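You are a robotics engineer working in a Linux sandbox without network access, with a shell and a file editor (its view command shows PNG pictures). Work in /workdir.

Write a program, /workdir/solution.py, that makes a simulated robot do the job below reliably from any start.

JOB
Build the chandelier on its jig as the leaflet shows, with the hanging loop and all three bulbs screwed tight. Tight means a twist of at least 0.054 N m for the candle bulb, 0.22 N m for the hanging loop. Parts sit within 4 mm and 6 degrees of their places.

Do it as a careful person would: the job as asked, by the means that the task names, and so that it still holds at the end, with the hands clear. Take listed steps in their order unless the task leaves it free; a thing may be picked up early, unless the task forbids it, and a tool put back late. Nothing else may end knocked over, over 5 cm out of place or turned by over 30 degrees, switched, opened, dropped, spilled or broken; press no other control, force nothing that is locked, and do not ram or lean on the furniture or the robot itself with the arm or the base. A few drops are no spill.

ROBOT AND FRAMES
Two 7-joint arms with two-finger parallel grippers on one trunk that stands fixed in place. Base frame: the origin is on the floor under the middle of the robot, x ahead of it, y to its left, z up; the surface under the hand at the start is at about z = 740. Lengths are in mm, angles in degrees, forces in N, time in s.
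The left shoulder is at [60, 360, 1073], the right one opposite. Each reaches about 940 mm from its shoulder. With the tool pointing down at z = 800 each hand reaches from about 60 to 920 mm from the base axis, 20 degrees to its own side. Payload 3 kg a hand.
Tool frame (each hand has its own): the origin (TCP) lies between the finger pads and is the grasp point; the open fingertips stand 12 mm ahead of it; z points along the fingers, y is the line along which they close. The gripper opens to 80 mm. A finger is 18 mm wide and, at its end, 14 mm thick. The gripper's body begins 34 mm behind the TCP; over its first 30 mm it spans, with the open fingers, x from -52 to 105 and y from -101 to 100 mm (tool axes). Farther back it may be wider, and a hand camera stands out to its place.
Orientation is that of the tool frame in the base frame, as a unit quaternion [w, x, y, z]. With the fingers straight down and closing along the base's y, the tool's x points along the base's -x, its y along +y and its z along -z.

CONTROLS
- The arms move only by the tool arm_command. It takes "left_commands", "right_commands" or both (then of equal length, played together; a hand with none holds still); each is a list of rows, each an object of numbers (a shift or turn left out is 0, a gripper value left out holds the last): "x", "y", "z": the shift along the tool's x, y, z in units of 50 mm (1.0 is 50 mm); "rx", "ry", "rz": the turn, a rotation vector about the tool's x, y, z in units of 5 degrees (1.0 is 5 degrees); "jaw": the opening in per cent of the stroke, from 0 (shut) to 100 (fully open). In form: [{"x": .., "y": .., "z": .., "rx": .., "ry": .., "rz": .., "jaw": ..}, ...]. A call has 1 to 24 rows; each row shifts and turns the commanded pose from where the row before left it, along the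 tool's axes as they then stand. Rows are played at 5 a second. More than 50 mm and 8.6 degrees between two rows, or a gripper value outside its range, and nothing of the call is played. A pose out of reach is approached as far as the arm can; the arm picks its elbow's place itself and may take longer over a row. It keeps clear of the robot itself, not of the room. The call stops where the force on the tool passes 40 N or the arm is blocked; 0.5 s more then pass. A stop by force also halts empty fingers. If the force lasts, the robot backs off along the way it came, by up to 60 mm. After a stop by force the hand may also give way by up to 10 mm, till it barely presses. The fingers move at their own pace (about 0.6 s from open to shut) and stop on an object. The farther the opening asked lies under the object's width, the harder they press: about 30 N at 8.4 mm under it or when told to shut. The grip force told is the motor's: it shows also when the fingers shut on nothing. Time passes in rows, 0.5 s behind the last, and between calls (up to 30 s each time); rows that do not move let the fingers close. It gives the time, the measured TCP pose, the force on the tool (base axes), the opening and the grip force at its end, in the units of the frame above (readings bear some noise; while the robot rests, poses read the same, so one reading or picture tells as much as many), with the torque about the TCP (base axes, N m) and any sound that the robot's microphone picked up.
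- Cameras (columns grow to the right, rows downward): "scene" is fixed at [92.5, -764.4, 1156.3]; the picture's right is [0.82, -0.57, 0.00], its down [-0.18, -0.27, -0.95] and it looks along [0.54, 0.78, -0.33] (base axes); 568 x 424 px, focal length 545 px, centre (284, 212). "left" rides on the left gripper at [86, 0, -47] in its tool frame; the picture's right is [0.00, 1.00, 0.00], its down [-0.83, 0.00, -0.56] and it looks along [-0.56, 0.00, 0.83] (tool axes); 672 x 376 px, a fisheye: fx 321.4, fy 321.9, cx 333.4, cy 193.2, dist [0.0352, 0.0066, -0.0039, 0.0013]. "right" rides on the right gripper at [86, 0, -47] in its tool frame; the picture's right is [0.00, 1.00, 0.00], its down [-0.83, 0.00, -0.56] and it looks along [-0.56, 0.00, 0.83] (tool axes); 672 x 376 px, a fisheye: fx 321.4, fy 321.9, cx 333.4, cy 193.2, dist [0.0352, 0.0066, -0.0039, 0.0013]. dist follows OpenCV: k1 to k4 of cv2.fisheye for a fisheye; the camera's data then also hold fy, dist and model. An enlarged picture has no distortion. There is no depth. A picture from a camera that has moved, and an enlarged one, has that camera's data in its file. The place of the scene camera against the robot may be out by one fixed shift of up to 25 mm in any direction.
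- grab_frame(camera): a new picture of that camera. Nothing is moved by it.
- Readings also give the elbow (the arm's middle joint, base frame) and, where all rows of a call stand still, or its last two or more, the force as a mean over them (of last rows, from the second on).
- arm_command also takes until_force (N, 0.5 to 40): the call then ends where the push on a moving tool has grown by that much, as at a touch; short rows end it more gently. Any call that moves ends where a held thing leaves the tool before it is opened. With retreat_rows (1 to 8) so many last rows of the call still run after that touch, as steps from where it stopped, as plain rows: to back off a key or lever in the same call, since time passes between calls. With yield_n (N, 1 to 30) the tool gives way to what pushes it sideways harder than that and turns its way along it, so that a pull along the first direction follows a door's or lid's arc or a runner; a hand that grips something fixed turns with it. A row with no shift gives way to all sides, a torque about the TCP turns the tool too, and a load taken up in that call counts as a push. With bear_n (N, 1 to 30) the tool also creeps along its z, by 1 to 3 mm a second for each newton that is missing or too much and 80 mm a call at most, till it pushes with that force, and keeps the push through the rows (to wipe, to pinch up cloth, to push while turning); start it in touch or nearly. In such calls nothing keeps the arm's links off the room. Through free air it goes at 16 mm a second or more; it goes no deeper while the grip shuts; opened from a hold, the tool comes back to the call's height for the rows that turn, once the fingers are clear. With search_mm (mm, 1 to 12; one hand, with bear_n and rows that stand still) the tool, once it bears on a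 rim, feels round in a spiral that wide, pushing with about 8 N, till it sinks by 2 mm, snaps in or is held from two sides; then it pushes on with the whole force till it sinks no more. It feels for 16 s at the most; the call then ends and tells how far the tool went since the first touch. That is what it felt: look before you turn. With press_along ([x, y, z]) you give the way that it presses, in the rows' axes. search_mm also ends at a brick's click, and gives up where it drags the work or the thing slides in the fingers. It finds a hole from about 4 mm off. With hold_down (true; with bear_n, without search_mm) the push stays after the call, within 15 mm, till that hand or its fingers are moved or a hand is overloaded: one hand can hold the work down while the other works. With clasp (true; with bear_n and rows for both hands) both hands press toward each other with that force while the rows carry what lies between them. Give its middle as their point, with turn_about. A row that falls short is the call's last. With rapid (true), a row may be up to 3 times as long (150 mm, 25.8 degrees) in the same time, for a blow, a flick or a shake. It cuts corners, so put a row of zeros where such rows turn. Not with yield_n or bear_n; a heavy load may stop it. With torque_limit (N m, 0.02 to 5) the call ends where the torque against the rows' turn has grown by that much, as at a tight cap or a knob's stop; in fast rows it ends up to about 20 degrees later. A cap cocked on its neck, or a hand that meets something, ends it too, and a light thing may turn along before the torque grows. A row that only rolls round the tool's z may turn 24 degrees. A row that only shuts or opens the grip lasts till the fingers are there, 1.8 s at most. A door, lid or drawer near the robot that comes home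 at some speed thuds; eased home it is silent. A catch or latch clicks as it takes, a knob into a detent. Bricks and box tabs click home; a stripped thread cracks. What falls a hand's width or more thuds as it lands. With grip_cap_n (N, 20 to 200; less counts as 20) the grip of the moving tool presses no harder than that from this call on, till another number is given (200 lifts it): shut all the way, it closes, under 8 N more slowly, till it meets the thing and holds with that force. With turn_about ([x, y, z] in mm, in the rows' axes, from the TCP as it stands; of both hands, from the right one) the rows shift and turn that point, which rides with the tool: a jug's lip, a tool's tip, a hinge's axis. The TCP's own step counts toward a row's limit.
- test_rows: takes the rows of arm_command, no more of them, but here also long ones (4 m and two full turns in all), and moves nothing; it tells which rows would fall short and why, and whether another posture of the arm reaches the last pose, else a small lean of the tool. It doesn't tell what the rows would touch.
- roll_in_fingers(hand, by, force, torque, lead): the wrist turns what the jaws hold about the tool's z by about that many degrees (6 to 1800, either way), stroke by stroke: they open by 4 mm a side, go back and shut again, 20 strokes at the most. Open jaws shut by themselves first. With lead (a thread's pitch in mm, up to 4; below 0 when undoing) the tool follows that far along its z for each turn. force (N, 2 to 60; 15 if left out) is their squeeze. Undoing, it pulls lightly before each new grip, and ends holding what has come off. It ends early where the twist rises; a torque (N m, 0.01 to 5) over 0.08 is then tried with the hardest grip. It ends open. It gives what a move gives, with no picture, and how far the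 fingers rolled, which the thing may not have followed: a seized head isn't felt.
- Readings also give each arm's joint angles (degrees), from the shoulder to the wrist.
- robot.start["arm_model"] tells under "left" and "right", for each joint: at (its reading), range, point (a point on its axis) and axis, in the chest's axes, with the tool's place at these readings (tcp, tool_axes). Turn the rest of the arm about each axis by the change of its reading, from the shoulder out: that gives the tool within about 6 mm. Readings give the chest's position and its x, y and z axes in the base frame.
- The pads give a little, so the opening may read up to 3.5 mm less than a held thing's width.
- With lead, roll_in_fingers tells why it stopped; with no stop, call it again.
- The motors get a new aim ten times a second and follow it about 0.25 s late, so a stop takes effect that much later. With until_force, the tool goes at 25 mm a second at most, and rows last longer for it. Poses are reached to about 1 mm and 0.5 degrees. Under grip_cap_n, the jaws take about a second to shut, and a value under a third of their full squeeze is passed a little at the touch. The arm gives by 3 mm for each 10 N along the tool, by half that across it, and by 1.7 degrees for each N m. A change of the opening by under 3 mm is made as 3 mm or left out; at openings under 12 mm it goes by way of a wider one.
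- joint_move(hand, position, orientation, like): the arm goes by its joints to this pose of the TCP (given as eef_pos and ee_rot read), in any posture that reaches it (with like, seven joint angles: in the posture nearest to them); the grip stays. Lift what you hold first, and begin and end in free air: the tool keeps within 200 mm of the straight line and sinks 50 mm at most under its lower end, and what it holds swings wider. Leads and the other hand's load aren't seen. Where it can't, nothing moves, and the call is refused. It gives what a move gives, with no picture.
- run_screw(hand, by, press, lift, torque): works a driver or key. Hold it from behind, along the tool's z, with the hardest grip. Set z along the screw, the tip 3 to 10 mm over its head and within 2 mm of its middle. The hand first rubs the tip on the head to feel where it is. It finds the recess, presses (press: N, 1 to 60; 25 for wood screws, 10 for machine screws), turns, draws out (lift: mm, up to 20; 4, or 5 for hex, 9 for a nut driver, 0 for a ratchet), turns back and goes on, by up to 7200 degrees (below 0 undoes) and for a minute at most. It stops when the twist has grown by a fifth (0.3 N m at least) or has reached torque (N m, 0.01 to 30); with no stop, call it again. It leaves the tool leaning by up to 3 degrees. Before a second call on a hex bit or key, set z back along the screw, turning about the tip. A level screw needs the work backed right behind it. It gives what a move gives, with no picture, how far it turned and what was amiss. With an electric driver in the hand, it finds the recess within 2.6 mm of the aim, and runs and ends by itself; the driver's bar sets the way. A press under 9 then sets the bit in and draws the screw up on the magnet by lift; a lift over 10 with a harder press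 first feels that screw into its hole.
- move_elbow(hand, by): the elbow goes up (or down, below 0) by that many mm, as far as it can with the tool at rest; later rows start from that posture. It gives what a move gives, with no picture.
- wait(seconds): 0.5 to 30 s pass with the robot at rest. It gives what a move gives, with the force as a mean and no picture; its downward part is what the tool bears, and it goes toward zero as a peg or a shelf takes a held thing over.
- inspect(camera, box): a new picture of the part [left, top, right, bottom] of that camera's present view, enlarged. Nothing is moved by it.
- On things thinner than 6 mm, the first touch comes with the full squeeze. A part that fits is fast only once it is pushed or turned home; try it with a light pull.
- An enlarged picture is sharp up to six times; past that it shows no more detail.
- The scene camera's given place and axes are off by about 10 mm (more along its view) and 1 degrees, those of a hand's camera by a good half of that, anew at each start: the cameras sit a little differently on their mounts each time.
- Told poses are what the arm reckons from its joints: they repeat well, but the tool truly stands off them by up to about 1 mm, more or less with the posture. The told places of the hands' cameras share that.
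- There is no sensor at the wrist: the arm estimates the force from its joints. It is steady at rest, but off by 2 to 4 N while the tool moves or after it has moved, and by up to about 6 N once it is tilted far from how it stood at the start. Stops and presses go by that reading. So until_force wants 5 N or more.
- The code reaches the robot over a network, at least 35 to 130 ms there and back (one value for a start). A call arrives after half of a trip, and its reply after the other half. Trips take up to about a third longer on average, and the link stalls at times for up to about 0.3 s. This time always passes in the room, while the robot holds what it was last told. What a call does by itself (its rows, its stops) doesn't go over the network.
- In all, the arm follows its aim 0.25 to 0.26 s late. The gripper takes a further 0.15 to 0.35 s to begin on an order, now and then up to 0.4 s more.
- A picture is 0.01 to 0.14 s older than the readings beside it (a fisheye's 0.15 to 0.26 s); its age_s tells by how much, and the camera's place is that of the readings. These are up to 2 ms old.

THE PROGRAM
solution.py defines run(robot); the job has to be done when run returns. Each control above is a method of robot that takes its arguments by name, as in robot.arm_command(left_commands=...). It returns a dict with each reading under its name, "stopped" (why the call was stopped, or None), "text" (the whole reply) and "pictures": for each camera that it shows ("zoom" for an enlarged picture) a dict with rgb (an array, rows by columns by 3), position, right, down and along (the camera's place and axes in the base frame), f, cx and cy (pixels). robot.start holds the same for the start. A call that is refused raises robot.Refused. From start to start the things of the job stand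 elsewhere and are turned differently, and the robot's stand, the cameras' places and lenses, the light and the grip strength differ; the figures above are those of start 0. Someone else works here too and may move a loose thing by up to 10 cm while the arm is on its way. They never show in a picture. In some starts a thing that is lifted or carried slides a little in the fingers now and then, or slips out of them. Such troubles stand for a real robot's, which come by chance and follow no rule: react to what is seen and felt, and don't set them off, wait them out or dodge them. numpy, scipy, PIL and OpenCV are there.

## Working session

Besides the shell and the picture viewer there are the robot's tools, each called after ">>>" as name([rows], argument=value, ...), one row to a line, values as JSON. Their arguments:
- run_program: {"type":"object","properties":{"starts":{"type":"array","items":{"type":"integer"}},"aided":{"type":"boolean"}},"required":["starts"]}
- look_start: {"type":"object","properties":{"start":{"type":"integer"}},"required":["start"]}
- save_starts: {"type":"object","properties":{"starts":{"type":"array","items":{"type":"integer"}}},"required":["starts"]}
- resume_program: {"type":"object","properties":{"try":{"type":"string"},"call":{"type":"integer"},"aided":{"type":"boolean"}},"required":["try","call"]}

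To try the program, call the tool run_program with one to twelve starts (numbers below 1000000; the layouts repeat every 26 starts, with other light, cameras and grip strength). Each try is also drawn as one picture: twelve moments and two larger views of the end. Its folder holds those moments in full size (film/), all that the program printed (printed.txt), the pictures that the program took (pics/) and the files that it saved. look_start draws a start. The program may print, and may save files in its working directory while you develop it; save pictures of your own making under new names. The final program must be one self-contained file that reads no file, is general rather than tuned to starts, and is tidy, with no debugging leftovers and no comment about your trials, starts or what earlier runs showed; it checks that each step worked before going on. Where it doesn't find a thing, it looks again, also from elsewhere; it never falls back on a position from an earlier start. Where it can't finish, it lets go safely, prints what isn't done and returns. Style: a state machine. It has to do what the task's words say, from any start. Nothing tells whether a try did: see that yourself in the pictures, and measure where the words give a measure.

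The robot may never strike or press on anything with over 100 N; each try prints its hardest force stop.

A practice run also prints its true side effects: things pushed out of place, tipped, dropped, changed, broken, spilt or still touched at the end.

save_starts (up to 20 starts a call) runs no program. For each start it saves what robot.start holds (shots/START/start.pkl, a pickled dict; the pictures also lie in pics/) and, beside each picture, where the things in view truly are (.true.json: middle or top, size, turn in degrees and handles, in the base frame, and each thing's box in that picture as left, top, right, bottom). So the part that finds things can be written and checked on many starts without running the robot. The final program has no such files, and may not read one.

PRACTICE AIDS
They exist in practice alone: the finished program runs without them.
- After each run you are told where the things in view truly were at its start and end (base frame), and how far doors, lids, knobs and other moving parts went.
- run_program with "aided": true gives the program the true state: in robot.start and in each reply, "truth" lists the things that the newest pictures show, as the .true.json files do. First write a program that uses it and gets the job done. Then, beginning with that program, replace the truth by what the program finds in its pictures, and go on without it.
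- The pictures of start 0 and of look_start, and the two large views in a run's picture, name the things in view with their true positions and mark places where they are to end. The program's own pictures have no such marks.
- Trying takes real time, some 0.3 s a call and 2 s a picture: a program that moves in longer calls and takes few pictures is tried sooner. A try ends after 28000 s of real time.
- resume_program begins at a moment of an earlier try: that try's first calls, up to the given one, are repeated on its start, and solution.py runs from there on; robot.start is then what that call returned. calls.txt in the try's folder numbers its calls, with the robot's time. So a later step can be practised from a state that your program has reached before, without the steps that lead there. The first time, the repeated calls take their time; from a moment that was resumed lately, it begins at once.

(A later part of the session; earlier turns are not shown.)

```bash
cd /workdir; cat src/a_geometry.py src/b_shapes.py
```

```text
"""Builds the three-light chandelier on its jig, in the order of the leaflet.

Lengths are in mm, angles in degrees, forces in N. Parts are found and measured with the hand
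cameras, by fitting the outlines of their known shapes to the pictures.
"""
import math
from collections import Counter, namedtuple
from enum import Enum, auto
from functools import lru_cache
from itertools import islice, product

import cv2
import numpy as np
from scipy import ndimage
from scipy.optimize import least_squares
from scipy.spatial import cKDTree
from scipy.spatial.transform import Rotation

UP = np.array([0.0, 0.0, 1.0])
HANDS = ("left", "right")


class StepFailed(Exception):
    """A step did not work; it may be tried again."""


class CannotFinish(Exception):
    """The job cannot go on."""


# ---------------------------------------------------------------------------------------------
# Geometry
# ---------------------------------------------------------------------------------------------

def vec(*values):
    return np.array(values, float)


def unit(v):
    v = np.asarray(v, float)
    return v / np.maximum(np.linalg.norm(v, axis=-1, keepdims=True), 1e-9)


def across(v, axis):
    """The direction of what is left of v at right angles to the unit vector `axis`."""
    return unit(v - (v * axis).sum(-1, keepdims=True) * axis)


def turn(rotvec):
    return Rotation.from_rotvec(rotvec, degrees=True).as_matrix()


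def turn_of(matrix):
    return Rotation.from_matrix(matrix).as_rotvec(degrees=True)


def rot_x(angle):
    return turn([angle, 0, 0])


def rot_y(angle):
    return turn([0, angle, 0])


def rot_z(angle):
    return turn([0, 0, angle])


def heading(angle):
    return vec(math.cos(math.radians(angle)), math.sin(math.radians(angle)), 0)


def bearing(v):
    return math.degrees(math.atan2(v[1], v[0]))


def wrap(angle, period=360.0):
    return (angle + period / 2) % period - period / 2


def angle_between(a, b):
    return math.degrees(math.acos(np.clip(unit(a) @ unit(b), -1, 1)))


def aligning(a, b):
    """The least turn that takes direction a to direction b."""
    return turn(unit(np.cross(a, b)) * angle_between(a, b))


def flat_distance(a, b):
    return math.hypot(a[0] - b[0], a[1] - b[1])


class Pose:
    """A place and an orientation; `a * b` chains two poses, `a(points)` maps points."""

    def __init__(self, p=(0, 0, 0), R=None):
        self.p = np.array(p, float)
        self.R = np.eye(3) if R is None else np.array(R, float)

    def __mul__(self, other):
        return Pose(self(other.p), self.R @ other.R)

    def __call__(self, points):
        return np.asarray(points, float) @ self.R.T + self.p

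    def inverse(self):
        return Pose(-self.R.T @ self.p, self.R.T)

    def shifted(self, by):
        return Pose(self.p + by, self.R)

    def turned(self, R, about):
        return Pose(about + R @ (self.p - about), R @ self.R)

    def toward(self, other, share):
        return Pose(self.p + share * (other.p - self.p),
                    turn(share * turn_of(other.R @ self.R.T)) @ self.R)

    @property
    def axis(self):
        return self.R[:, 2]


def small_pose(six):
    return Pose(six[:3], turn(six[3:]))


def tool_rotation(azimuth, tilt=0.0):
    """Fingers down, the camera's side toward `azimuth` and raised by `tilt`."""
    return rot_z(azimuth) @ np.diag([1.0, -1.0, -1.0]) @ rot_y(tilt)


# ---------------------------------------------------------------------------------------------
# Shapes
# ---------------------------------------------------------------------------------------------

def dotted(a, b, spacing):
    count = max(1, round(np.linalg.norm(b - a) / spacing))
    points = a + np.outer((np.arange(count) + 0.5) / count, b - a)
    return points, np.tile(unit(b - a), (count, 1))


def rim(polygon, spacing):
    """Points all round a polygon, its corners among them."""
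    return np.concatenate([np.linspace(a, b, math.ceil(np.linalg.norm(b - a) / spacing), False)
                           for a, b in zip(polygon, np.roll(polygon, -1, 0))])


def circle(count):
    around = np.linspace(0, 2 * np.pi, count, False)
    return np.c_[np.cos(around), np.sin(around), 0 * around]


class Lathe:
    """A solid of revolution about z; its (radius, z) profile runs counter-clockwise."""
    CELL = 0.2

    def __init__(self, profile, creases=(), pose=None):
        self.profile = np.array(profile, float)
        self.creases = creases
        self.pose = pose or Pose()
        self.low = self.profile[:, 1].min() - 1
        cells = (self.profile - [0, self.low]) / self.CELL
        mask = np.zeros(cells.max(0).astype(int)[::-1] + 8, np.uint8)
        cv2.fillPoly(mask, [np.round(cells).astype(np.int32)], 1)
        self.mask = cv2.erode(mask, np.ones((5, 5), np.uint8)) > 0
        step = np.roll(self.profile, -1, 0) - self.profile
        self.normals = unit(np.c_[step[:, 1], -step[:, 0]])

    def contains(self, points):
        row = ((points[..., 2] - self.low) / self.CELL + 0.5).astype(int)
        col = (np.hypot(points[..., 0], points[..., 1]) / self.CELL + 0.5).astype(int)
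        rows, cols = self.mask.shape
        return self.mask[np.clip(row, 0, rows - 1), np.clip(col, 0, cols - 1)]

    def surface(self, spacing):
        return np.concatenate([r * circle(math.ceil(2 * np.pi * r / spacing) + 1) + UP * z
                               for r, z in rim(self.profile, spacing)])

    def outline(self, eye, spacing):
        """Points and tangents of the limbs and creases that face `eye`."""
        found = []
        reach, toward = math.hypot(eye[0], eye[1]), math.atan2(eye[1], eye[0])
        for i, (r, z) in enumerate(self.profile):
            r_next, z_next = self.profile[(i + 1) % len(self.profile)]
            nr, nz = self.normals[i]
            if abs(nr) * reach > 1e-6 and r + r_next > 0:
                cosine = (nr * r - nz * (eye[2] - z)) / (nr * reach)
                for side in (-1, 1) if abs(cosine) < 1 else ():
                    out = heading(math.degrees(toward + side * math.acos(cosine)))
                    found.append(dotted(out * r + UP * z, out * r_next + UP * z_next, spacing))
            if r > 0:
                out = circle(max(8, int(2 * np.pi * r / spacing)))
                before, after = (n[0] * (out @ eye - r) + n[1] * (eye[2] - z) > 0
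                                 for n in (self.normals[i - 1], self.normals[i]))
                out = out[before | after if i in self.creases else before ^ after]
                found.append((out * r + UP * z, np.cross(UP, out)))
        return found


class Prism:
    """A convex, counter-clockwise polygon drawn out along z."""

    def __init__(self, polygon, low, high, pose=None):
        self.polygon = np.array(polygon, float)
        self.low, self.high = low, high
        self.pose = pose or Pose()
        step = np.roll(self.polygon, -1, 0) - self.polygon
        self.normals = unit(np.c_[step[:, 1], -step[:, 0]])
        self.offsets = (self.normals * self.polygon).sum(1)

    def contains(self, points):
        within = (points[..., :2] @ self.normals.T < self.offsets - 0.4).all(-1)
        return within & (points[..., 2] > self.low + 0.4) & (points[..., 2] < self.high - 0.4)

    def surface(self, spacing):
        edge = rim(self.polygon, spacing)
        lines = [np.arange(low, high, spacing) for low, high in zip(edge.min(0), edge.max(0))]
        face = np.stack(np.meshgrid(*lines), -1).reshape(-1, 2)
        face = face[(face @ self.normals.T < self.offsets - 1).all(1)]
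        levels = np.linspace(self.low, self.high, math.ceil((self.high - self.low) / spacing) + 1)
        layers = [(edge, z) for z in levels] + [(face, self.low), (face, self.high)]
        return np.concatenate([np.c_[flat, np.full(len(flat), z)] for flat, z in layers])

    def outline(self, eye, spacing):
        found = []
        facing = self.normals @ eye[:2] > self.offsets
        for i, a in enumerate(self.polygon):
            b = self.polygon[(i + 1) % len(self.polygon)]
            if facing[i] != facing[i - 1]:
                found.append(dotted(vec(*a, self.low), vec(*a, self.high), spacing))
            for z, seen in ((self.low, eye[2] < self.low), (self.high, eye[2] > self.high)):
                if seen != facing[i]:
                    found.append(dotted(vec(*a, z), vec(*b, z), spacing))
        return found


class Shape:
    """Solids joined into one part. `bare` solids only hide things and give no edges."""

    def __init__(self, *solids, bare=(), clear=False):
        self.solids, self.bare, self.clear = solids, bare, clear
        self.surfaces = {}
        points = self.surface(8)
        self.middle = (points.min(0) + points.max(0)) / 2
        self.radius = np.linalg.norm(points - self.middle, axis=1).max()

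    def surface(self, spacing):
        if spacing not in self.surfaces:
            self.surfaces[spacing] = np.concatenate([solid.pose(solid.surface(spacing))
                                                     for solid in (*self.solids, *self.bare)])
        return self.surfaces[spacing]

    def hides(self, points):
        hidden = np.zeros(points.shape[:-1], bool)
        for solid in (*self.solids, *self.bare):
            hidden |= solid.contains(solid.pose.inverse()(points))
        return hidden

    def outline(self, eye, spacing):
        points, tangents = [], []
        for solid in self.solids:
            for p, t in solid.outline(solid.pose.inverse()(eye), spacing):
                points.append(solid.pose(p))
                tangents.append(t @ solid.pose.R.T)
        return np.concatenate(points), np.concatenate(tangents)


def tube(inner, outer, height, creases=(3,)):
    return Lathe([(inner, 0), (outer, 0), (outer, height), (inner, height)], creases)


def rod(a, b, radius):
    a, b = np.array(a, float), np.array(b, float)
    length = np.linalg.norm(b - a)
    return Lathe([(0, 0), (radius, 0), (radius, length), (0, length)],
                 pose=Pose(a, aligning(UP, b - a)))


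def block(x, y, z, pose=None):
    return Prism([(x[0], y[0]), (x[1], y[0]), (x[1], y[1]), (x[0], y[1])], *z, pose)


def torus(radius, thickness, pose):
    return Lathe(thickness * circle(12)[:, :2] + [radius, 0], pose=pose)


ALONG_X = Pose(R=[[0, 0, 1], [1, 0, 0], [0, 1, 0]])


def fingers(width):
    """The two fingers in the tool's frame."""
    edge = width / 2
    sections = ([(0, -9), (14, -9), (14, 10), (0, 10)],
                [(18, -27), (26, -27), (14, -9), (8, -9)],
                [(12, -45), (26, -45), (26, -27), (12, -27)])
    solids = []
    for section in sections:
        solids.append(Prism([(edge + y, z) for y, z in section], -10.5, 10.5, ALONG_X))
        solids.append(Prism([(-edge - y, z) for y, z in section[::-1]], -10.5, 10.5, ALONG_X))
    return Shape(*solids)


GRIPPER = Shape(
    Prism([(-34, -21), (-34, 21), (-50, 30), (-112, 33), (-112, -33), (-50, -30)], -103, 103,
          Pose(R=[[0, 1, 0], [0, 0, 1], [1, 0, 0]])),
    block((-53, -30), (-19, 19), (-83, -41)),
    block((71, 109), (-15, 15), (-86, -43)),
    block((28, 80), (-13, 13), (-102, -68)),
    rod((0, 0, -250), (0, 0, -110), 47))

# The forearm's frame lies in the wrist; y points to the robot's middle and z away from the elbow.
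FOREARM_LINK = Shape(
    rod((0, -60, 0), (0, 133, 0), 54),
    Prism([(-60, 0), (-60, -280), (70, -280), (120, -160), (133, 0)], -54, 54, ALONG_X))

# The frames of jig and hub lie on the table under the stem; that of any other part in its foot.
HUB_FOOT, NEST_TOP, HUB_TOP, STEM_TOP, POCKET_RADIUS = 30.0, 41.0, 58.0, 213.0, 24.0
ARM_SPAN, POST_TOP, POST_SEAT = 100.0, 110.0, 55.0

PLATE, NEST = block((-65, 65), (-75, 75), (0, 11)), rod((0, 0, 0), (0, 0, NEST_TOP), 50)
NEST_BLOCKS = [block((41.2, 49), (-15.3, 15.3), (HUB_FOOT, NEST_TOP), Pose(R=rot_z(60 * i)))
               for i in range(6)]
HEXAGON = Prism([46.19 * heading(30 + 60 * i)[:2] for i in range(6)], HUB_FOOT, HUB_TOP)
STEM = Lathe([(0, HUB_TOP), (5, HUB_TOP), (5, STEM_TOP - 17), (4.8, STEM_TOP - 16),
              (4.8, STEM_TOP - 0.8), (4, STEM_TOP), (0, STEM_TOP)])
POST = Lathe([(0, 42), (4, 42), (13, 50), (13, POST_SEAT), (8.9, POST_SEAT), (8.9, 95.7),
              (8.9, 108), (7.9, POST_TOP), (6.7, POST_TOP), (6.7, 98), (0, 98)], (5, 8))
PEG = block((-ARM_SPAN - 7, -ARM_SPAN + 7), (-7, 7), (15, 48))
ARM_BENDS = ([(0, 44), (0, 20)], [(-16, 5), (-38, 5)], [(-51, 14), (-65, 34)], [(-76, 41), (-93, 41)])

SHAPES = {
    "jig": Shape(PLATE, *NEST_BLOCKS, bare=(rod((0, 0, 0), (0, 0, HUB_FOOT + 1), 52),)),
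    "jig with hub": Shape(PLATE, HEXAGON, STEM, bare=(NEST,)),
    "hub in jig": Shape(HEXAGON, STEM, bare=(NEST,)),
    "hub": Shape(HEXAGON, STEM),
    "rack": Shape(block((-117, -83), (-97, 97), (0, 38)), block((-38, -18), (-97, 97), (0, 8))),
    "strip": Shape(block((-20, 20), (-95, 95), (0, 15))),
    "leaflet": Shape(Prism([(0, -210), (2, -210), (2, 210), (0, 210)], 4, 305, Pose(R=rot_y(29.5)))),
    "arm": Shape(POST, PEG, *(rod((a[0], 0, a[1]), (b[0], 0, b[1]), 4.2) for a, b in ARM_BENDS)),
    "cover": Shape(Lathe([(5.5, 0), (41, 0), (41, 1.7), (35, 8.4), (24, 13.9), (12, 16.4), (12, 30),
                          (5.5, 30)], (6, 7))),
    "column": Shape(tube(5.5, 11, 75)),
    "collar": Shape(Lathe([(6.5, 0), (10, 0), (15, 3), (18, 8), (18, 16), (15, 21), (10, 24),
                           (6.5, 24)], (7,))),
    "loop": Shape(Lathe([(6.6, 0), (13, 0), (13, 14.2), (11, 18.2), (0, 18.2), (0, 13), (5.3, 13),
                         (5.3, 1.3)], (0, 1, 7)), torus(14, 3, Pose((0, 0, 33.4), rot_y(90)))),
    "cup": Shape(Lathe([(9.4, 0), (29, 0), (30, 1), (30, 13.8), (29.8, 13.8), (27.8, 3.4),
                        (9.4, 3.4)], (3, 6))),
    "sleeve": Shape(Lathe([(9.3, 0), (12.5, 0), (12.5, 51), (10.3, 51), (9.3, 50)], (2, 4))),
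    "bulb": Shape(Lathe([(0, 0), (3, 0), (5.3, 2), (5.3, 14), (6.6, 14), (9.3, 20), (14, 29),
                         (16, 36.5), (16, 47), (13.3, 56), (7.5, 62), (2, 64), (0, 64)], (1,))),
    "shade": Shape(Lathe([(0, 0), (27, 0), (27, 110), (0, 110)]), clear=True),
}
```

```bash
cd /workdir; cat src/c_vision.py src/d_arm.py
```

```text
# ---------------------------------------------------------------------------------------------
# Pictures and outline fitting
# ---------------------------------------------------------------------------------------------

def sample(image, uv):
    """The picture's values at any array of (column, row) places."""
    flat = uv.reshape(-1, 2).astype(np.float32)
    padded = np.concatenate([flat, np.zeros((-len(flat) % 1024, 2), np.float32)])
    values = cv2.remap(image, padded.reshape(-1, 1024, 2), None, cv2.INTER_LINEAR,
                       borderMode=cv2.BORDER_REPLICATE)
    return values.reshape(-1, *image.shape[2:])[:len(flat)].reshape(uv.shape[:-1] + image.shape[2:])


# Each material's test on the logarithms of brightness, yellowness and redness.
MATERIALS = {
    "black": lambda bright, yellow, red: (bright < -0.8) & (yellow < 0.3),
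    "brass": lambda bright, yellow, red: yellow > 0.36,
    "wood": lambda bright, yellow, red: (yellow > 0.14) & (red > 0.05),
    "cream": lambda bright, yellow, red: (abs(yellow - 0.13) < 0.095) & (red < 0.1) & (bright > -1),
    "white": lambda bright, yellow, red: bright > 0.05,
}


def shrunk(data, scale):
    """A picture and its camera's data at a smaller scale."""
    rgb = cv2.resize(data["rgb"], None, fx=scale, fy=scale, interpolation=cv2.INTER_AREA)
    cx, cy = ((data[key] + 0.5) * scale - 0.5 for key in ("cx", "cy"))
    return dict(data, rgb=rgb, f=data["f"] * scale, cx=cx, cy=cy)


class Lens:
    """A pinhole or fisheye camera at a pose."""

    def __init__(self, data, pose):
        self.data, self.pose = data, pose
        self.f = data["f"]
        self.size = vec(data["rgb"].shape[1], data["rgb"].shape[0])

    def project(self, points):
        local = self.pose.inverse()(points)
        off = np.maximum(np.hypot(local[..., 0], local[..., 1]), 1e-9)
        if self.data.get("model") == "fisheye":
            angle = np.arctan2(off, local[..., 2])
            scale = angle * np.polyval([*self.data["dist"][::-1], 1], angle ** 2) / off
        else:
            scale = 1 / np.maximum(local[..., 2], 1e-3)
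        focal = vec(self.f, self.data.get("fy", self.f))
        return local[..., :2] * scale[..., None] * focal + vec(self.data["cx"], self.data["cy"])

    def shows(self, uv, margin=3):
        return ((uv > margin) & (uv < self.size - 1 - margin)).all(-1)


class View(Lens):
    """A hand camera's picture, with the camera's corrected pose and the tool's pose."""

    def __init__(self, data, mount, tool, width, bias):
        axes = np.array([data["right"], data["down"], data["along"]]).T
        self.told = Pose(data["position"] - bias, Rotation.from_matrix(axes).as_matrix())
        super().__init__(data, self.told * mount)
        self.rgb, self.tool, self.fingers = data["rgb"], tool, fingers(width)
        self.masks = {}

    @lru_cache(maxsize=16)
    def gradients(self, blur):
        """Slopes of brightness and of two colour differences, in units of a clear edge."""
        red, green, blue = np.sqrt(self.rgb.astype(np.float32) + 6).transpose(2, 0, 1)
        layers = np.dstack([(red + green + blue) / 3, 1.5 * (red + green - 2 * blue),
                            1.5 * (red - green)])
        layers = cv2.GaussianBlur(layers, (0, 0), blur)
        slopes = np.stack([cv2.Sobel(layers, cv2.CV_32F, *order, scale=1 / 8)
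                           for order in ((1, 0), (0, 1))])
        noise = np.median(np.abs(slopes[:, ::4, ::4]), axis=(0, 1, 2))
        slopes /= 6 * noise + 0.03 / blur
        return slopes

    def shows_material(self, material, uv):
        """Whether a material's colour, judged against the table's, is seen near these places."""
        if material not in self.masks:
            small = cv2.resize(self.rgb, None, fx=0.25, fy=0.25, interpolation=cv2.INTER_AREA)
            small = cv2.morphologyEx(cv2.blur(small, (3, 3)), cv2.MORPH_CLOSE, np.ones((15, 15)))
            table = cv2.resize(cv2.medianBlur(small, 25), self.rgb.shape[1::-1])
            ratio = (cv2.GaussianBlur(self.rgb, (0, 0), 1.5) + 6.0) / (table + 6.0)
            red, green, blue = np.log(ratio).transpose(2, 0, 1)
            mask = MATERIALS[material](green, green - blue, red - green).astype(np.uint8)
            self.masks[material] = cv2.dilate(cv2.erode(mask, np.ones((3, 3))), np.ones((13, 13)))
        return sample(self.masks[material], uv) > 0

    def edge_strength(self, uv, normals, blur):
        """How clearly an edge with these normals passes through these places (0 upward)."""
        across, down = (sample(slope, uv) for slope in self.gradients(blur))
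        nx, ny = normals[..., :1], normals[..., 1:]
        over = np.linalg.norm(across * nx + down * ny, axis=-1)
        along = np.linalg.norm(across * ny - down * nx, axis=-1)
        return np.maximum(over - 1.5 * np.maximum(along - 0.4, 0), 0)


SIGHT_STEPS = np.r_[0:12:0.6, 12:60:1.2, 60:250:4.0]
FINGER_STEPS = np.arange(70, 135, 2.0)
Fit = namedtuple("Fit", "pose score")


def picture_normals(view, pose, points, tangents):
    ends = view.project(pose([points, points + 0.1 * tangents]))
    return unit(ends[1] - ends[0])[:, ::-1] * (1, -1)


def visible_outline(shape, pose, view, others=(), spacing=1.0):
    """Outline points that the view shows, in the shape's frame, and their picture normals."""
    points, tangents = shape.outline(pose.inverse()(view.pose.p), spacing)
    world = pose(points)
    uv = view.project(world)
    keep = view.shows(uv, 6)
    toward = unit(view.pose.p - world)
    sight = world[:, None] + toward[:, None] * SIGHT_STEPS[:, None]
    for other, at in ((shape, pose), *others):
        offset = at(other.middle) - world
        along = np.clip((offset * toward).sum(1, keepdims=True), 0, None)
        near = keep & (np.linalg.norm(offset - along * toward, axis=1) < other.radius)
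        if not other.clear and near.any():
            keep[near] = ~other.hides(at.inverse()(sight[near])).any(1)
    near_hand = view.pose.p - toward[:, None] * FINGER_STEPS[:, None]
    nearer = FINGER_STEPS < np.linalg.norm(world - view.pose.p, axis=1)[:, None] + 2
    keep &= ~(view.fingers.hides(view.tool.inverse()(near_hand)) & nearer).any(1)
    return points[keep], picture_normals(view, pose, points[keep], tangents[keep])


def best_shift(view, uv, normals, reach):
    """The shift in the picture, up to `reach` pixels, that lays the outline on most edges."""
    step = 1.5 if reach < 14 else 3.0 if reach < 60 else 4.5
    line = np.arange(-math.ceil(reach / step), math.ceil(reach / step) + 1) * step
    shifts = np.stack(np.meshgrid(line, line), -1).reshape(-1, 2)
    shifts = shifts[np.hypot(*shifts.T) <= reach + step]
    some = slice(None, None, max(1, len(uv) // 130))
    strength = view.edge_strength(uv[some] + shifts[:, None], normals[some], step * 0.7)
    score = (strength / (strength + 1.5)).mean(1)
    return shifts[np.argmax(score * (1 - 0.15 * (np.hypot(*shifts.T) / reach) ** 2))]


def nearest_edges(view, uv, normals, reach):
    """For each outline point the distance along its normal to the best edge, and its weight."""
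    blur = 1.2 if reach < 6 else 2.1
    offsets = np.arange(-reach, reach + 0.1, 0.5)
    places = uv[:, None] + normals[:, None] * offsets[:, None]
    strength = view.edge_strength(places, normals[:, None], blur)
    peak = (strength[:, 1:-1] >= strength[:, :-2]) & (strength[:, 1:-1] > strength[:, 2:])
    merit = peak * strength[:, 1:-1] / (strength[:, 1:-1] + 1.5)
    best = np.argmax(merit * np.exp(-0.7 * (offsets[1:-1] / reach) ** 2), axis=1)
    rows = np.arange(len(uv))
    left, middle, right = (strength[rows, best + i] for i in range(3))
    between = 0.25 * (left - right) / np.minimum(left - 2 * middle + right, -1e-6)
    weight = peak[rows, best] * middle ** 2 / (middle ** 2 + 1.0)
    return offsets[best + 1] + np.clip(between, -0.5, 0.5), weight


def fit_shape(shape, views, guess, spread, frame=None, others=(), search=0.0):
    """Moves `guess` until the shape's outline lies on the edges in the views.

    `spread` holds the expected errors: shifts along and turns about the axes of `frame`.
    `search` is how far off (mm) the guess may be in the first view. The score is the share of
    the outline that found an edge.
    """
    frame = frame or Pose(guess.p)
    spread = np.maximum(np.array(spread, float), 1e-3)
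    local = frame.inverse() * guess
    change = np.zeros(6)

    def pose_at(six):
        return frame * small_pose(six) * local

    def slopes(view, points):
        uv = view.project(pose_at(change)(points))
        return uv, np.stack([(view.project(pose_at(change + 0.01 * e)(points)) - uv) / 0.01
                             for e in np.eye(6)], -1)

    def solve(rows, targets, weights):
        normal = rows.T @ (rows * weights[:, None]) + np.diag(spread ** -2.0)
        return np.linalg.solve(normal, rows.T @ (targets * weights) - change / spread ** 2)

    def outlines():
        seen = []
        for view in views:
            pixel = np.linalg.norm(view.pose.p - guess.p) / view.f
            points, normals = visible_outline(shape, pose_at(change), view, others,
                                              max(0.7, 2.5 * pixel))
            if len(points) >= 12:
                seen.append((view, points, normals, pixel))
        return seen

    if search:
        for view, points, normals, pixel in outlines()[:1]:
            uv, slope = slopes(view, points)
            shift = best_shift(view, uv, normals, search / pixel)
            change += solve(slope.mean(0), shift, np.ones(2))
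    score = 0.0
    for round_, reach in enumerate((9, 7, 5, 4, 3, 3, 2.5)):
        if round_ in (0, 2, 5):
            seen = outlines()
        if not seen:
            return Fit(guess, 0.0)
        rows, gaps, weights = [], [], []
        for view, points, normals, pixel in seen:
            uv, slope = slopes(view, points)
            gap, weight = nearest_edges(view, uv, normals, reach if pixel < 0.6 else 2 + reach / 5)
            rows.append(np.einsum("nij,ni->nj", slope, normals))
            gaps.append(gap)
            weights.append(weight)
        rows, gaps, weights = (np.concatenate(x) for x in (rows, gaps, weights))
        step = np.zeros(6)
        for _ in range(4):
            agree = 1 / (1 + ((gaps - rows @ step) / (0.35 * reach)) ** 2)
            step = solve(rows, gaps, 0.1 * weights * agree ** 2)
        change += step
        score = float(np.mean(weights * np.exp(-0.5 * ((gaps - rows @ step) / 1.3) ** 2)))
    return Fit(pose_at(change), score)


def nearest_views(views, point, count):
    """The views that show the point from nearest by; those with it near their edge come later."""
    def remoteness(view):
        return np.linalg.norm(view.pose.p - point) + 120 * (not view.shows(view.project(point), 25))

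    return sorted((view for view in views if view.shows(view.project(point), -25)),
                  key=remoteness)[:count]


@lru_cache(maxsize=2000)
def rough_outline(shape, direction, spacing):
    """The outline points and tangents that are seen from about this direction."""
    eye = shape.middle + 400 * unit(direction)
    points, tangents = shape.outline(eye, spacing)
    sight = points[:, None] + unit(eye - points)[:, None] * SIGHT_STEPS[:, None]
    keep = ~shape.hides(sight).any(1)
    return points[keep], tangents[keep]


def scan(shape, rests, places, views, step):
    """For each way of resting and each place, the share of the outline that lies on edges."""
    scores = np.zeros((len(rests), len(places)))
    tiles = np.unique(places[:, :2] // 80, axis=0, return_inverse=True)[1].ravel()
    for tile in np.unique(tiles):
        here = places[tiles == tile]
        middle = here.mean(0)
        nearest = nearest_views(views, middle, 6)
        for i, rest in enumerate(rests):
            found, sought, pose = 0.0, 20.0, rest.shifted(middle)
            for view in nearest:
                eye = pose.inverse()(view.pose.p) - shape.middle
                points, tangents = rough_outline(shape, tuple(np.round(8 * unit(eye))), 1.5 * step)
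                uv = view.project(rest(points) + here[:, None])
                blur = 0.6 * max(2, round(step * view.f / np.linalg.norm(view.pose.p - middle)))
                strength = view.edge_strength(uv, picture_normals(view, pose, points, tangents), blur)
                shown = view.shows(uv, 6)
                found += (shown * strength / (strength + 1.5)).sum(1)
                sought += shown.sum(1)
                if view is not nearest[0] and (found + 5 < 0.18 * sought).all():
                    break
            scores[i, tiles == tile] = found / sought
    return scores
# ---------------------------------------------------------------------------------------------
# Arms
# ---------------------------------------------------------------------------------------------

UPPER_ARM, FOREARM, WRIST_OFFSET, HAND_LENGTH = 326.6, 392.8, 88.0, 207.0
FULL_SPAN, STROKE = 712.0, 80.0
ROLL_RANGE = (-203.0, 113.0)
CAMERA = Pose((86, 0, -47), rot_y(-34.15) @ rot_z(90))
PIXELS_PER_MM = 5.0

Posture = namedtuple("Posture", "wrist axes span bend roll")


def stack(poses):
    return np.array([pose.p for pose in poses]), np.array([pose.R for pose in poses])


@lru_cache(maxsize=None)
def hand_surface(width):
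    """Points on the gripper, in the tool's frame."""
    return np.concatenate([GRIPPER.surface(11), fingers(width).surface(5) + 2 * UP])


class Arm:
    """One arm with its gripper and its camera. Both arms share the latest readings."""

    def __init__(self, robot, name, readings):
        self.robot, self.name, self.readings = robot, name, readings
        self.side = 1 if name == "left" else -1
        chest = Pose(readings["chest position"], np.array(readings["chest axes"]).T)
        self.model = readings["arm_model"][name]
        self.shoulder = chest(self.model["point"][0])
        self.fisheye = readings["pictures"][name]
        self.mount, self.bias = Pose(), np.zeros(3)
        self.aim = self.pose
        self.load = self.grip = self.held_width = None
        self.parked = self.calibrated = False
        self.lane = (-np.inf, np.inf)
        self.trying, self.failures = None, []

    def read(self, what):
        return np.array(self.readings[f"{self.name}_{what}"], float)

    @property
    def pose(self):
        w, x, y, z = self.read("ee_rot")
        return Pose(self.read("eef_pos") - self.bias, Rotation.from_quat([x, y, z, w]).as_matrix())

    @property
    def width(self):
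        return float(self.read("grip_width"))

    def take(self, part):
        self.load, self.grip, self.held_width = part, self.pose.inverse() * part.pose, self.width

    def squeezes(self):
        return self.read("finger_force") > 5

    def holds(self):
        return self.squeezes() and self.width > max(self.held_width - 8, 0.5 * self.held_width)

    def surface(self):
        """Points on the gripper and on what it holds, in the tool's frame."""
        held = [self.grip(self.load.shape.surface(6))] if self.load else []
        return np.concatenate([hand_surface(round(self.width)), *held])

    def posture(self, places, rotations):
        """How the arm stands, elbow up, for arrays of tool places and orientations."""
        along = rotations[:, :, 2]
        flange = places - HAND_LENGTH * along
        back = inward = across(self.shoulder - flange, along)
        for _ in range(5):
            wrist = flange + WRIST_OFFSET * back
            span = np.linalg.norm(wrist - self.shoulder, axis=1, keepdims=True)
            out = (wrist - self.shoulder) / span
            upward = across(UP, out)
            foot = (UPPER_ARM ** 2 - FOREARM ** 2 + span ** 2) / (2 * span)
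            rise = np.sqrt(np.maximum(UPPER_ARM ** 2 - foot ** 2, 0))
            elbow = self.shoulder + foot * out + rise * upward
            line = unit(wrist - elbow)
            forearm = 0.978 * line - 0.21 * across(upward, line)
            steep = np.clip(8 * ((forearm * along).sum(1, keepdims=True) - 0.92), 0, None)
            back = across(steep * inward - forearm, along)
        bend = np.degrees(np.arctan2(-(forearm * back).sum(1), (forearm * along).sum(1)))
        x, y = ((back * rotations[:, :, i]).sum(1) for i in (0, 1))
        roll = wrap(self.side * np.degrees(np.arctan2(y, x)) + 45) - 45
        hinge = self.side * np.cross(back, along)
        axes = np.stack([np.cross(hinge, forearm), hinge, forearm], 1)
        return Posture(wrist, axes, span[:, 0], bend, roll)

    def strain(self, poses):
        """For each tool pose a cost that grows toward the joints' limits.

        At their very edge it is too high to plan with, yet finite; past them it is infinite.
        """
        _, _, span, bend, roll = self.posture(*stack(poses))
        slack = np.min([(FULL_SPAN - span) / 25, (span - 230) / 60,
                        (bend + 15) / 20, (165 - bend) / 20,
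                        (roll - ROLL_RANGE[0]) / 15, (ROLL_RANGE[1] - roll) / 15], 0)
        return np.select([slack < -0.12, slack < 0], [np.inf, 1000.0],
                         3 * np.exp(-np.abs(slack)) + span / 1000)

    def is_flipped(self):
        """Whether the wrist has bent over the wrong way."""
        return abs(self.read("joint angles")[6] - self.posture(*stack([self.pose])).roll[0]) > 110

    def misgivings(self, poses):
        """For each tool pose a cost for being like those at which a step has failed."""
        places, rotations = stack(poses)
        return sum(6.0 * ((np.linalg.norm(places - failed.p, axis=1) < 25)
                          & ((rotations * failed.R).sum((1, 2)) > 2.8)) for failed in self.failures)

    def call(self, control, **arguments):
        reply = getattr(self.robot, control)(**arguments)
        self.readings.update({key: value for key, value in reply.items() if key != "pictures"})
        return reply

    def rows(self, start, waypoints, shift=45.0, swing=8.0):
        rows = []
        for goal in waypoints:
            size = max(np.linalg.norm(goal.p - start.p) / shift,
                       np.linalg.norm(turn_of(goal.R @ start.R.T)) / swing)
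            count = max(1, math.ceil(size))
            steps = [start.toward(goal, i / count) for i in range(count + 1)]
            for before, after in zip(steps, steps[1:]):
                step = before.inverse() * after
                values = (*step.p / 50, *turn_of(step.R) / 5)
                rows.append(dict(zip(("x", "y", "z", "rx", "ry", "rz"), map(float, values))))
            start = goal
        return rows

    def play(self, rows, **options):
        """Plays rows; returns why they were stopped, if they were."""
        for first in range(0, len(rows), 24):
            commands = {f"{self.name}_commands": rows[first:first + 24]}
            stopped = self.call("arm_command", **commands, **options)["stopped"]
            if stopped:
                return stopped
        return None

    def reaches(self, waypoints):
        rows = self.rows(self.aim, waypoints, 1000.0, 40.0)
        if len(rows) > 24:
            rows = self.rows(self.aim, waypoints[::-math.ceil(len(rows) / 20)][::-1], 1000.0, 60.0)
        reply = self.robot.test_rows(**{f"{self.name}_commands": rows})
        return "fall short" not in reply["text"]

    def feel(self, *waypoints, shift=45.0, swing=8.0, **options):
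        """Moves through the waypoints; returns why the move was stopped, if it was."""
        stopped = self.play(self.rows(self.aim, waypoints, shift, swing), **options)
        strayed = np.linalg.norm(self.pose.p - waypoints[-1].p) > 3
        twisted = np.linalg.norm(turn_of(self.pose.R @ waypoints[-1].R.T)) > 2
        self.aim = self.pose if stopped or strayed or twisted else waypoints[-1]
        return stopped

    def move(self, *waypoints, **options):
        stopped = self.feel(*waypoints, **options)
        if stopped or np.linalg.norm(self.pose.p - waypoints[-1].p) > 6:
            raise StepFailed(f"the {self.name} arm did not get through: {stopped or 'out of reach'}")

    def tool_at(self, angles):
        """The tool's pose in the chest's frame, for these joint angles."""
        model, pose = self.model, Pose()
        for angle, at, point, axis in zip(angles, model["at"], model["point"], model["axis"]):
            pose = pose * Pose().turned(turn(vec(*axis) * (angle - at)), vec(*point))
        return pose * Pose(model["tcp"], np.transpose(model["tool_axes"]))

    def move_joints(self, pose, angles):
        x, y, z, w = Rotation.from_matrix(pose.R).as_quat().tolist()
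        self.call("joint_move", hand=self.name, position=(pose.p + self.bias).tolist(),
                  orientation=[w, x, y, z], like=[float(angle) for angle in angles])
        self.aim = self.pose

    def raise_elbow(self, slack):
        """Rows let the elbow drift sideways; this takes it back up while the tool stays put."""
        angles, pose = self.read("joint angles"), self.pose
        if abs(angles[2]) < slack:
            return
        here = self.tool_at(angles).inverse()

        def gaps(trial, swivel):
            error = here * self.tool_at(trial)
            return np.r_[error.p, 5 * turn_of(error.R), trial[2] - swivel]

        for swivel in np.linspace(angles[2], 0, math.ceil(abs(angles[2]) / 20) + 1)[1:]:
            angles = least_squares(gaps, angles, args=(swivel,)).x
            self.move_joints(pose, angles)

    def settle(self, seconds=0.5):
        self.call("wait", seconds=seconds)

    def jaw(self, width, **options):
        self.play([{"jaw": float(np.clip(100 * width / STROKE, 0, 100))}], **options)

    def shut_on(self, width):
        """Shuts the fingers; tells whether they have got something of this width."""
        for _ in range(3):
            self.jaw(0)
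            if self.squeezes():
                return abs(self.width + 1 - width) < 4.5
        return False

    def view(self, data):
        return View(data, self.mount, self.pose, self.width, self.bias)

    def frame(self):
        return self.view(self.call("grab_frame", camera=self.name)["pictures"][self.name])

    def zoom(self, points, margin):
        """An enlarged picture of these points and of `margin` mm around them."""
        lens = Lens(self.fisheye, self.pose * CAMERA * self.mount)
        uv = lens.project(points)
        distance = np.linalg.norm(np.mean(points, 0) - lens.pose.p)
        border = margin * lens.f / distance
        middle = (uv.min(0) + uv.max(0)) / 2
        half = np.maximum((uv.max(0) - uv.min(0)) / 2 + border, 30)
        low, high = np.maximum(middle - half, 0), np.minimum(middle + half, lens.size)
        if (high - low).min() < 20:
            raise StepFailed("the place is out of the camera's sight")
        box = [int(value) for value in (*low, *high)]
        data = self.call("inspect", camera=self.name, box=box)["pictures"]["zoom"]
        return self.view(shrunk(data, min(1.0, PIXELS_PER_MM * distance / data["f"])))
```

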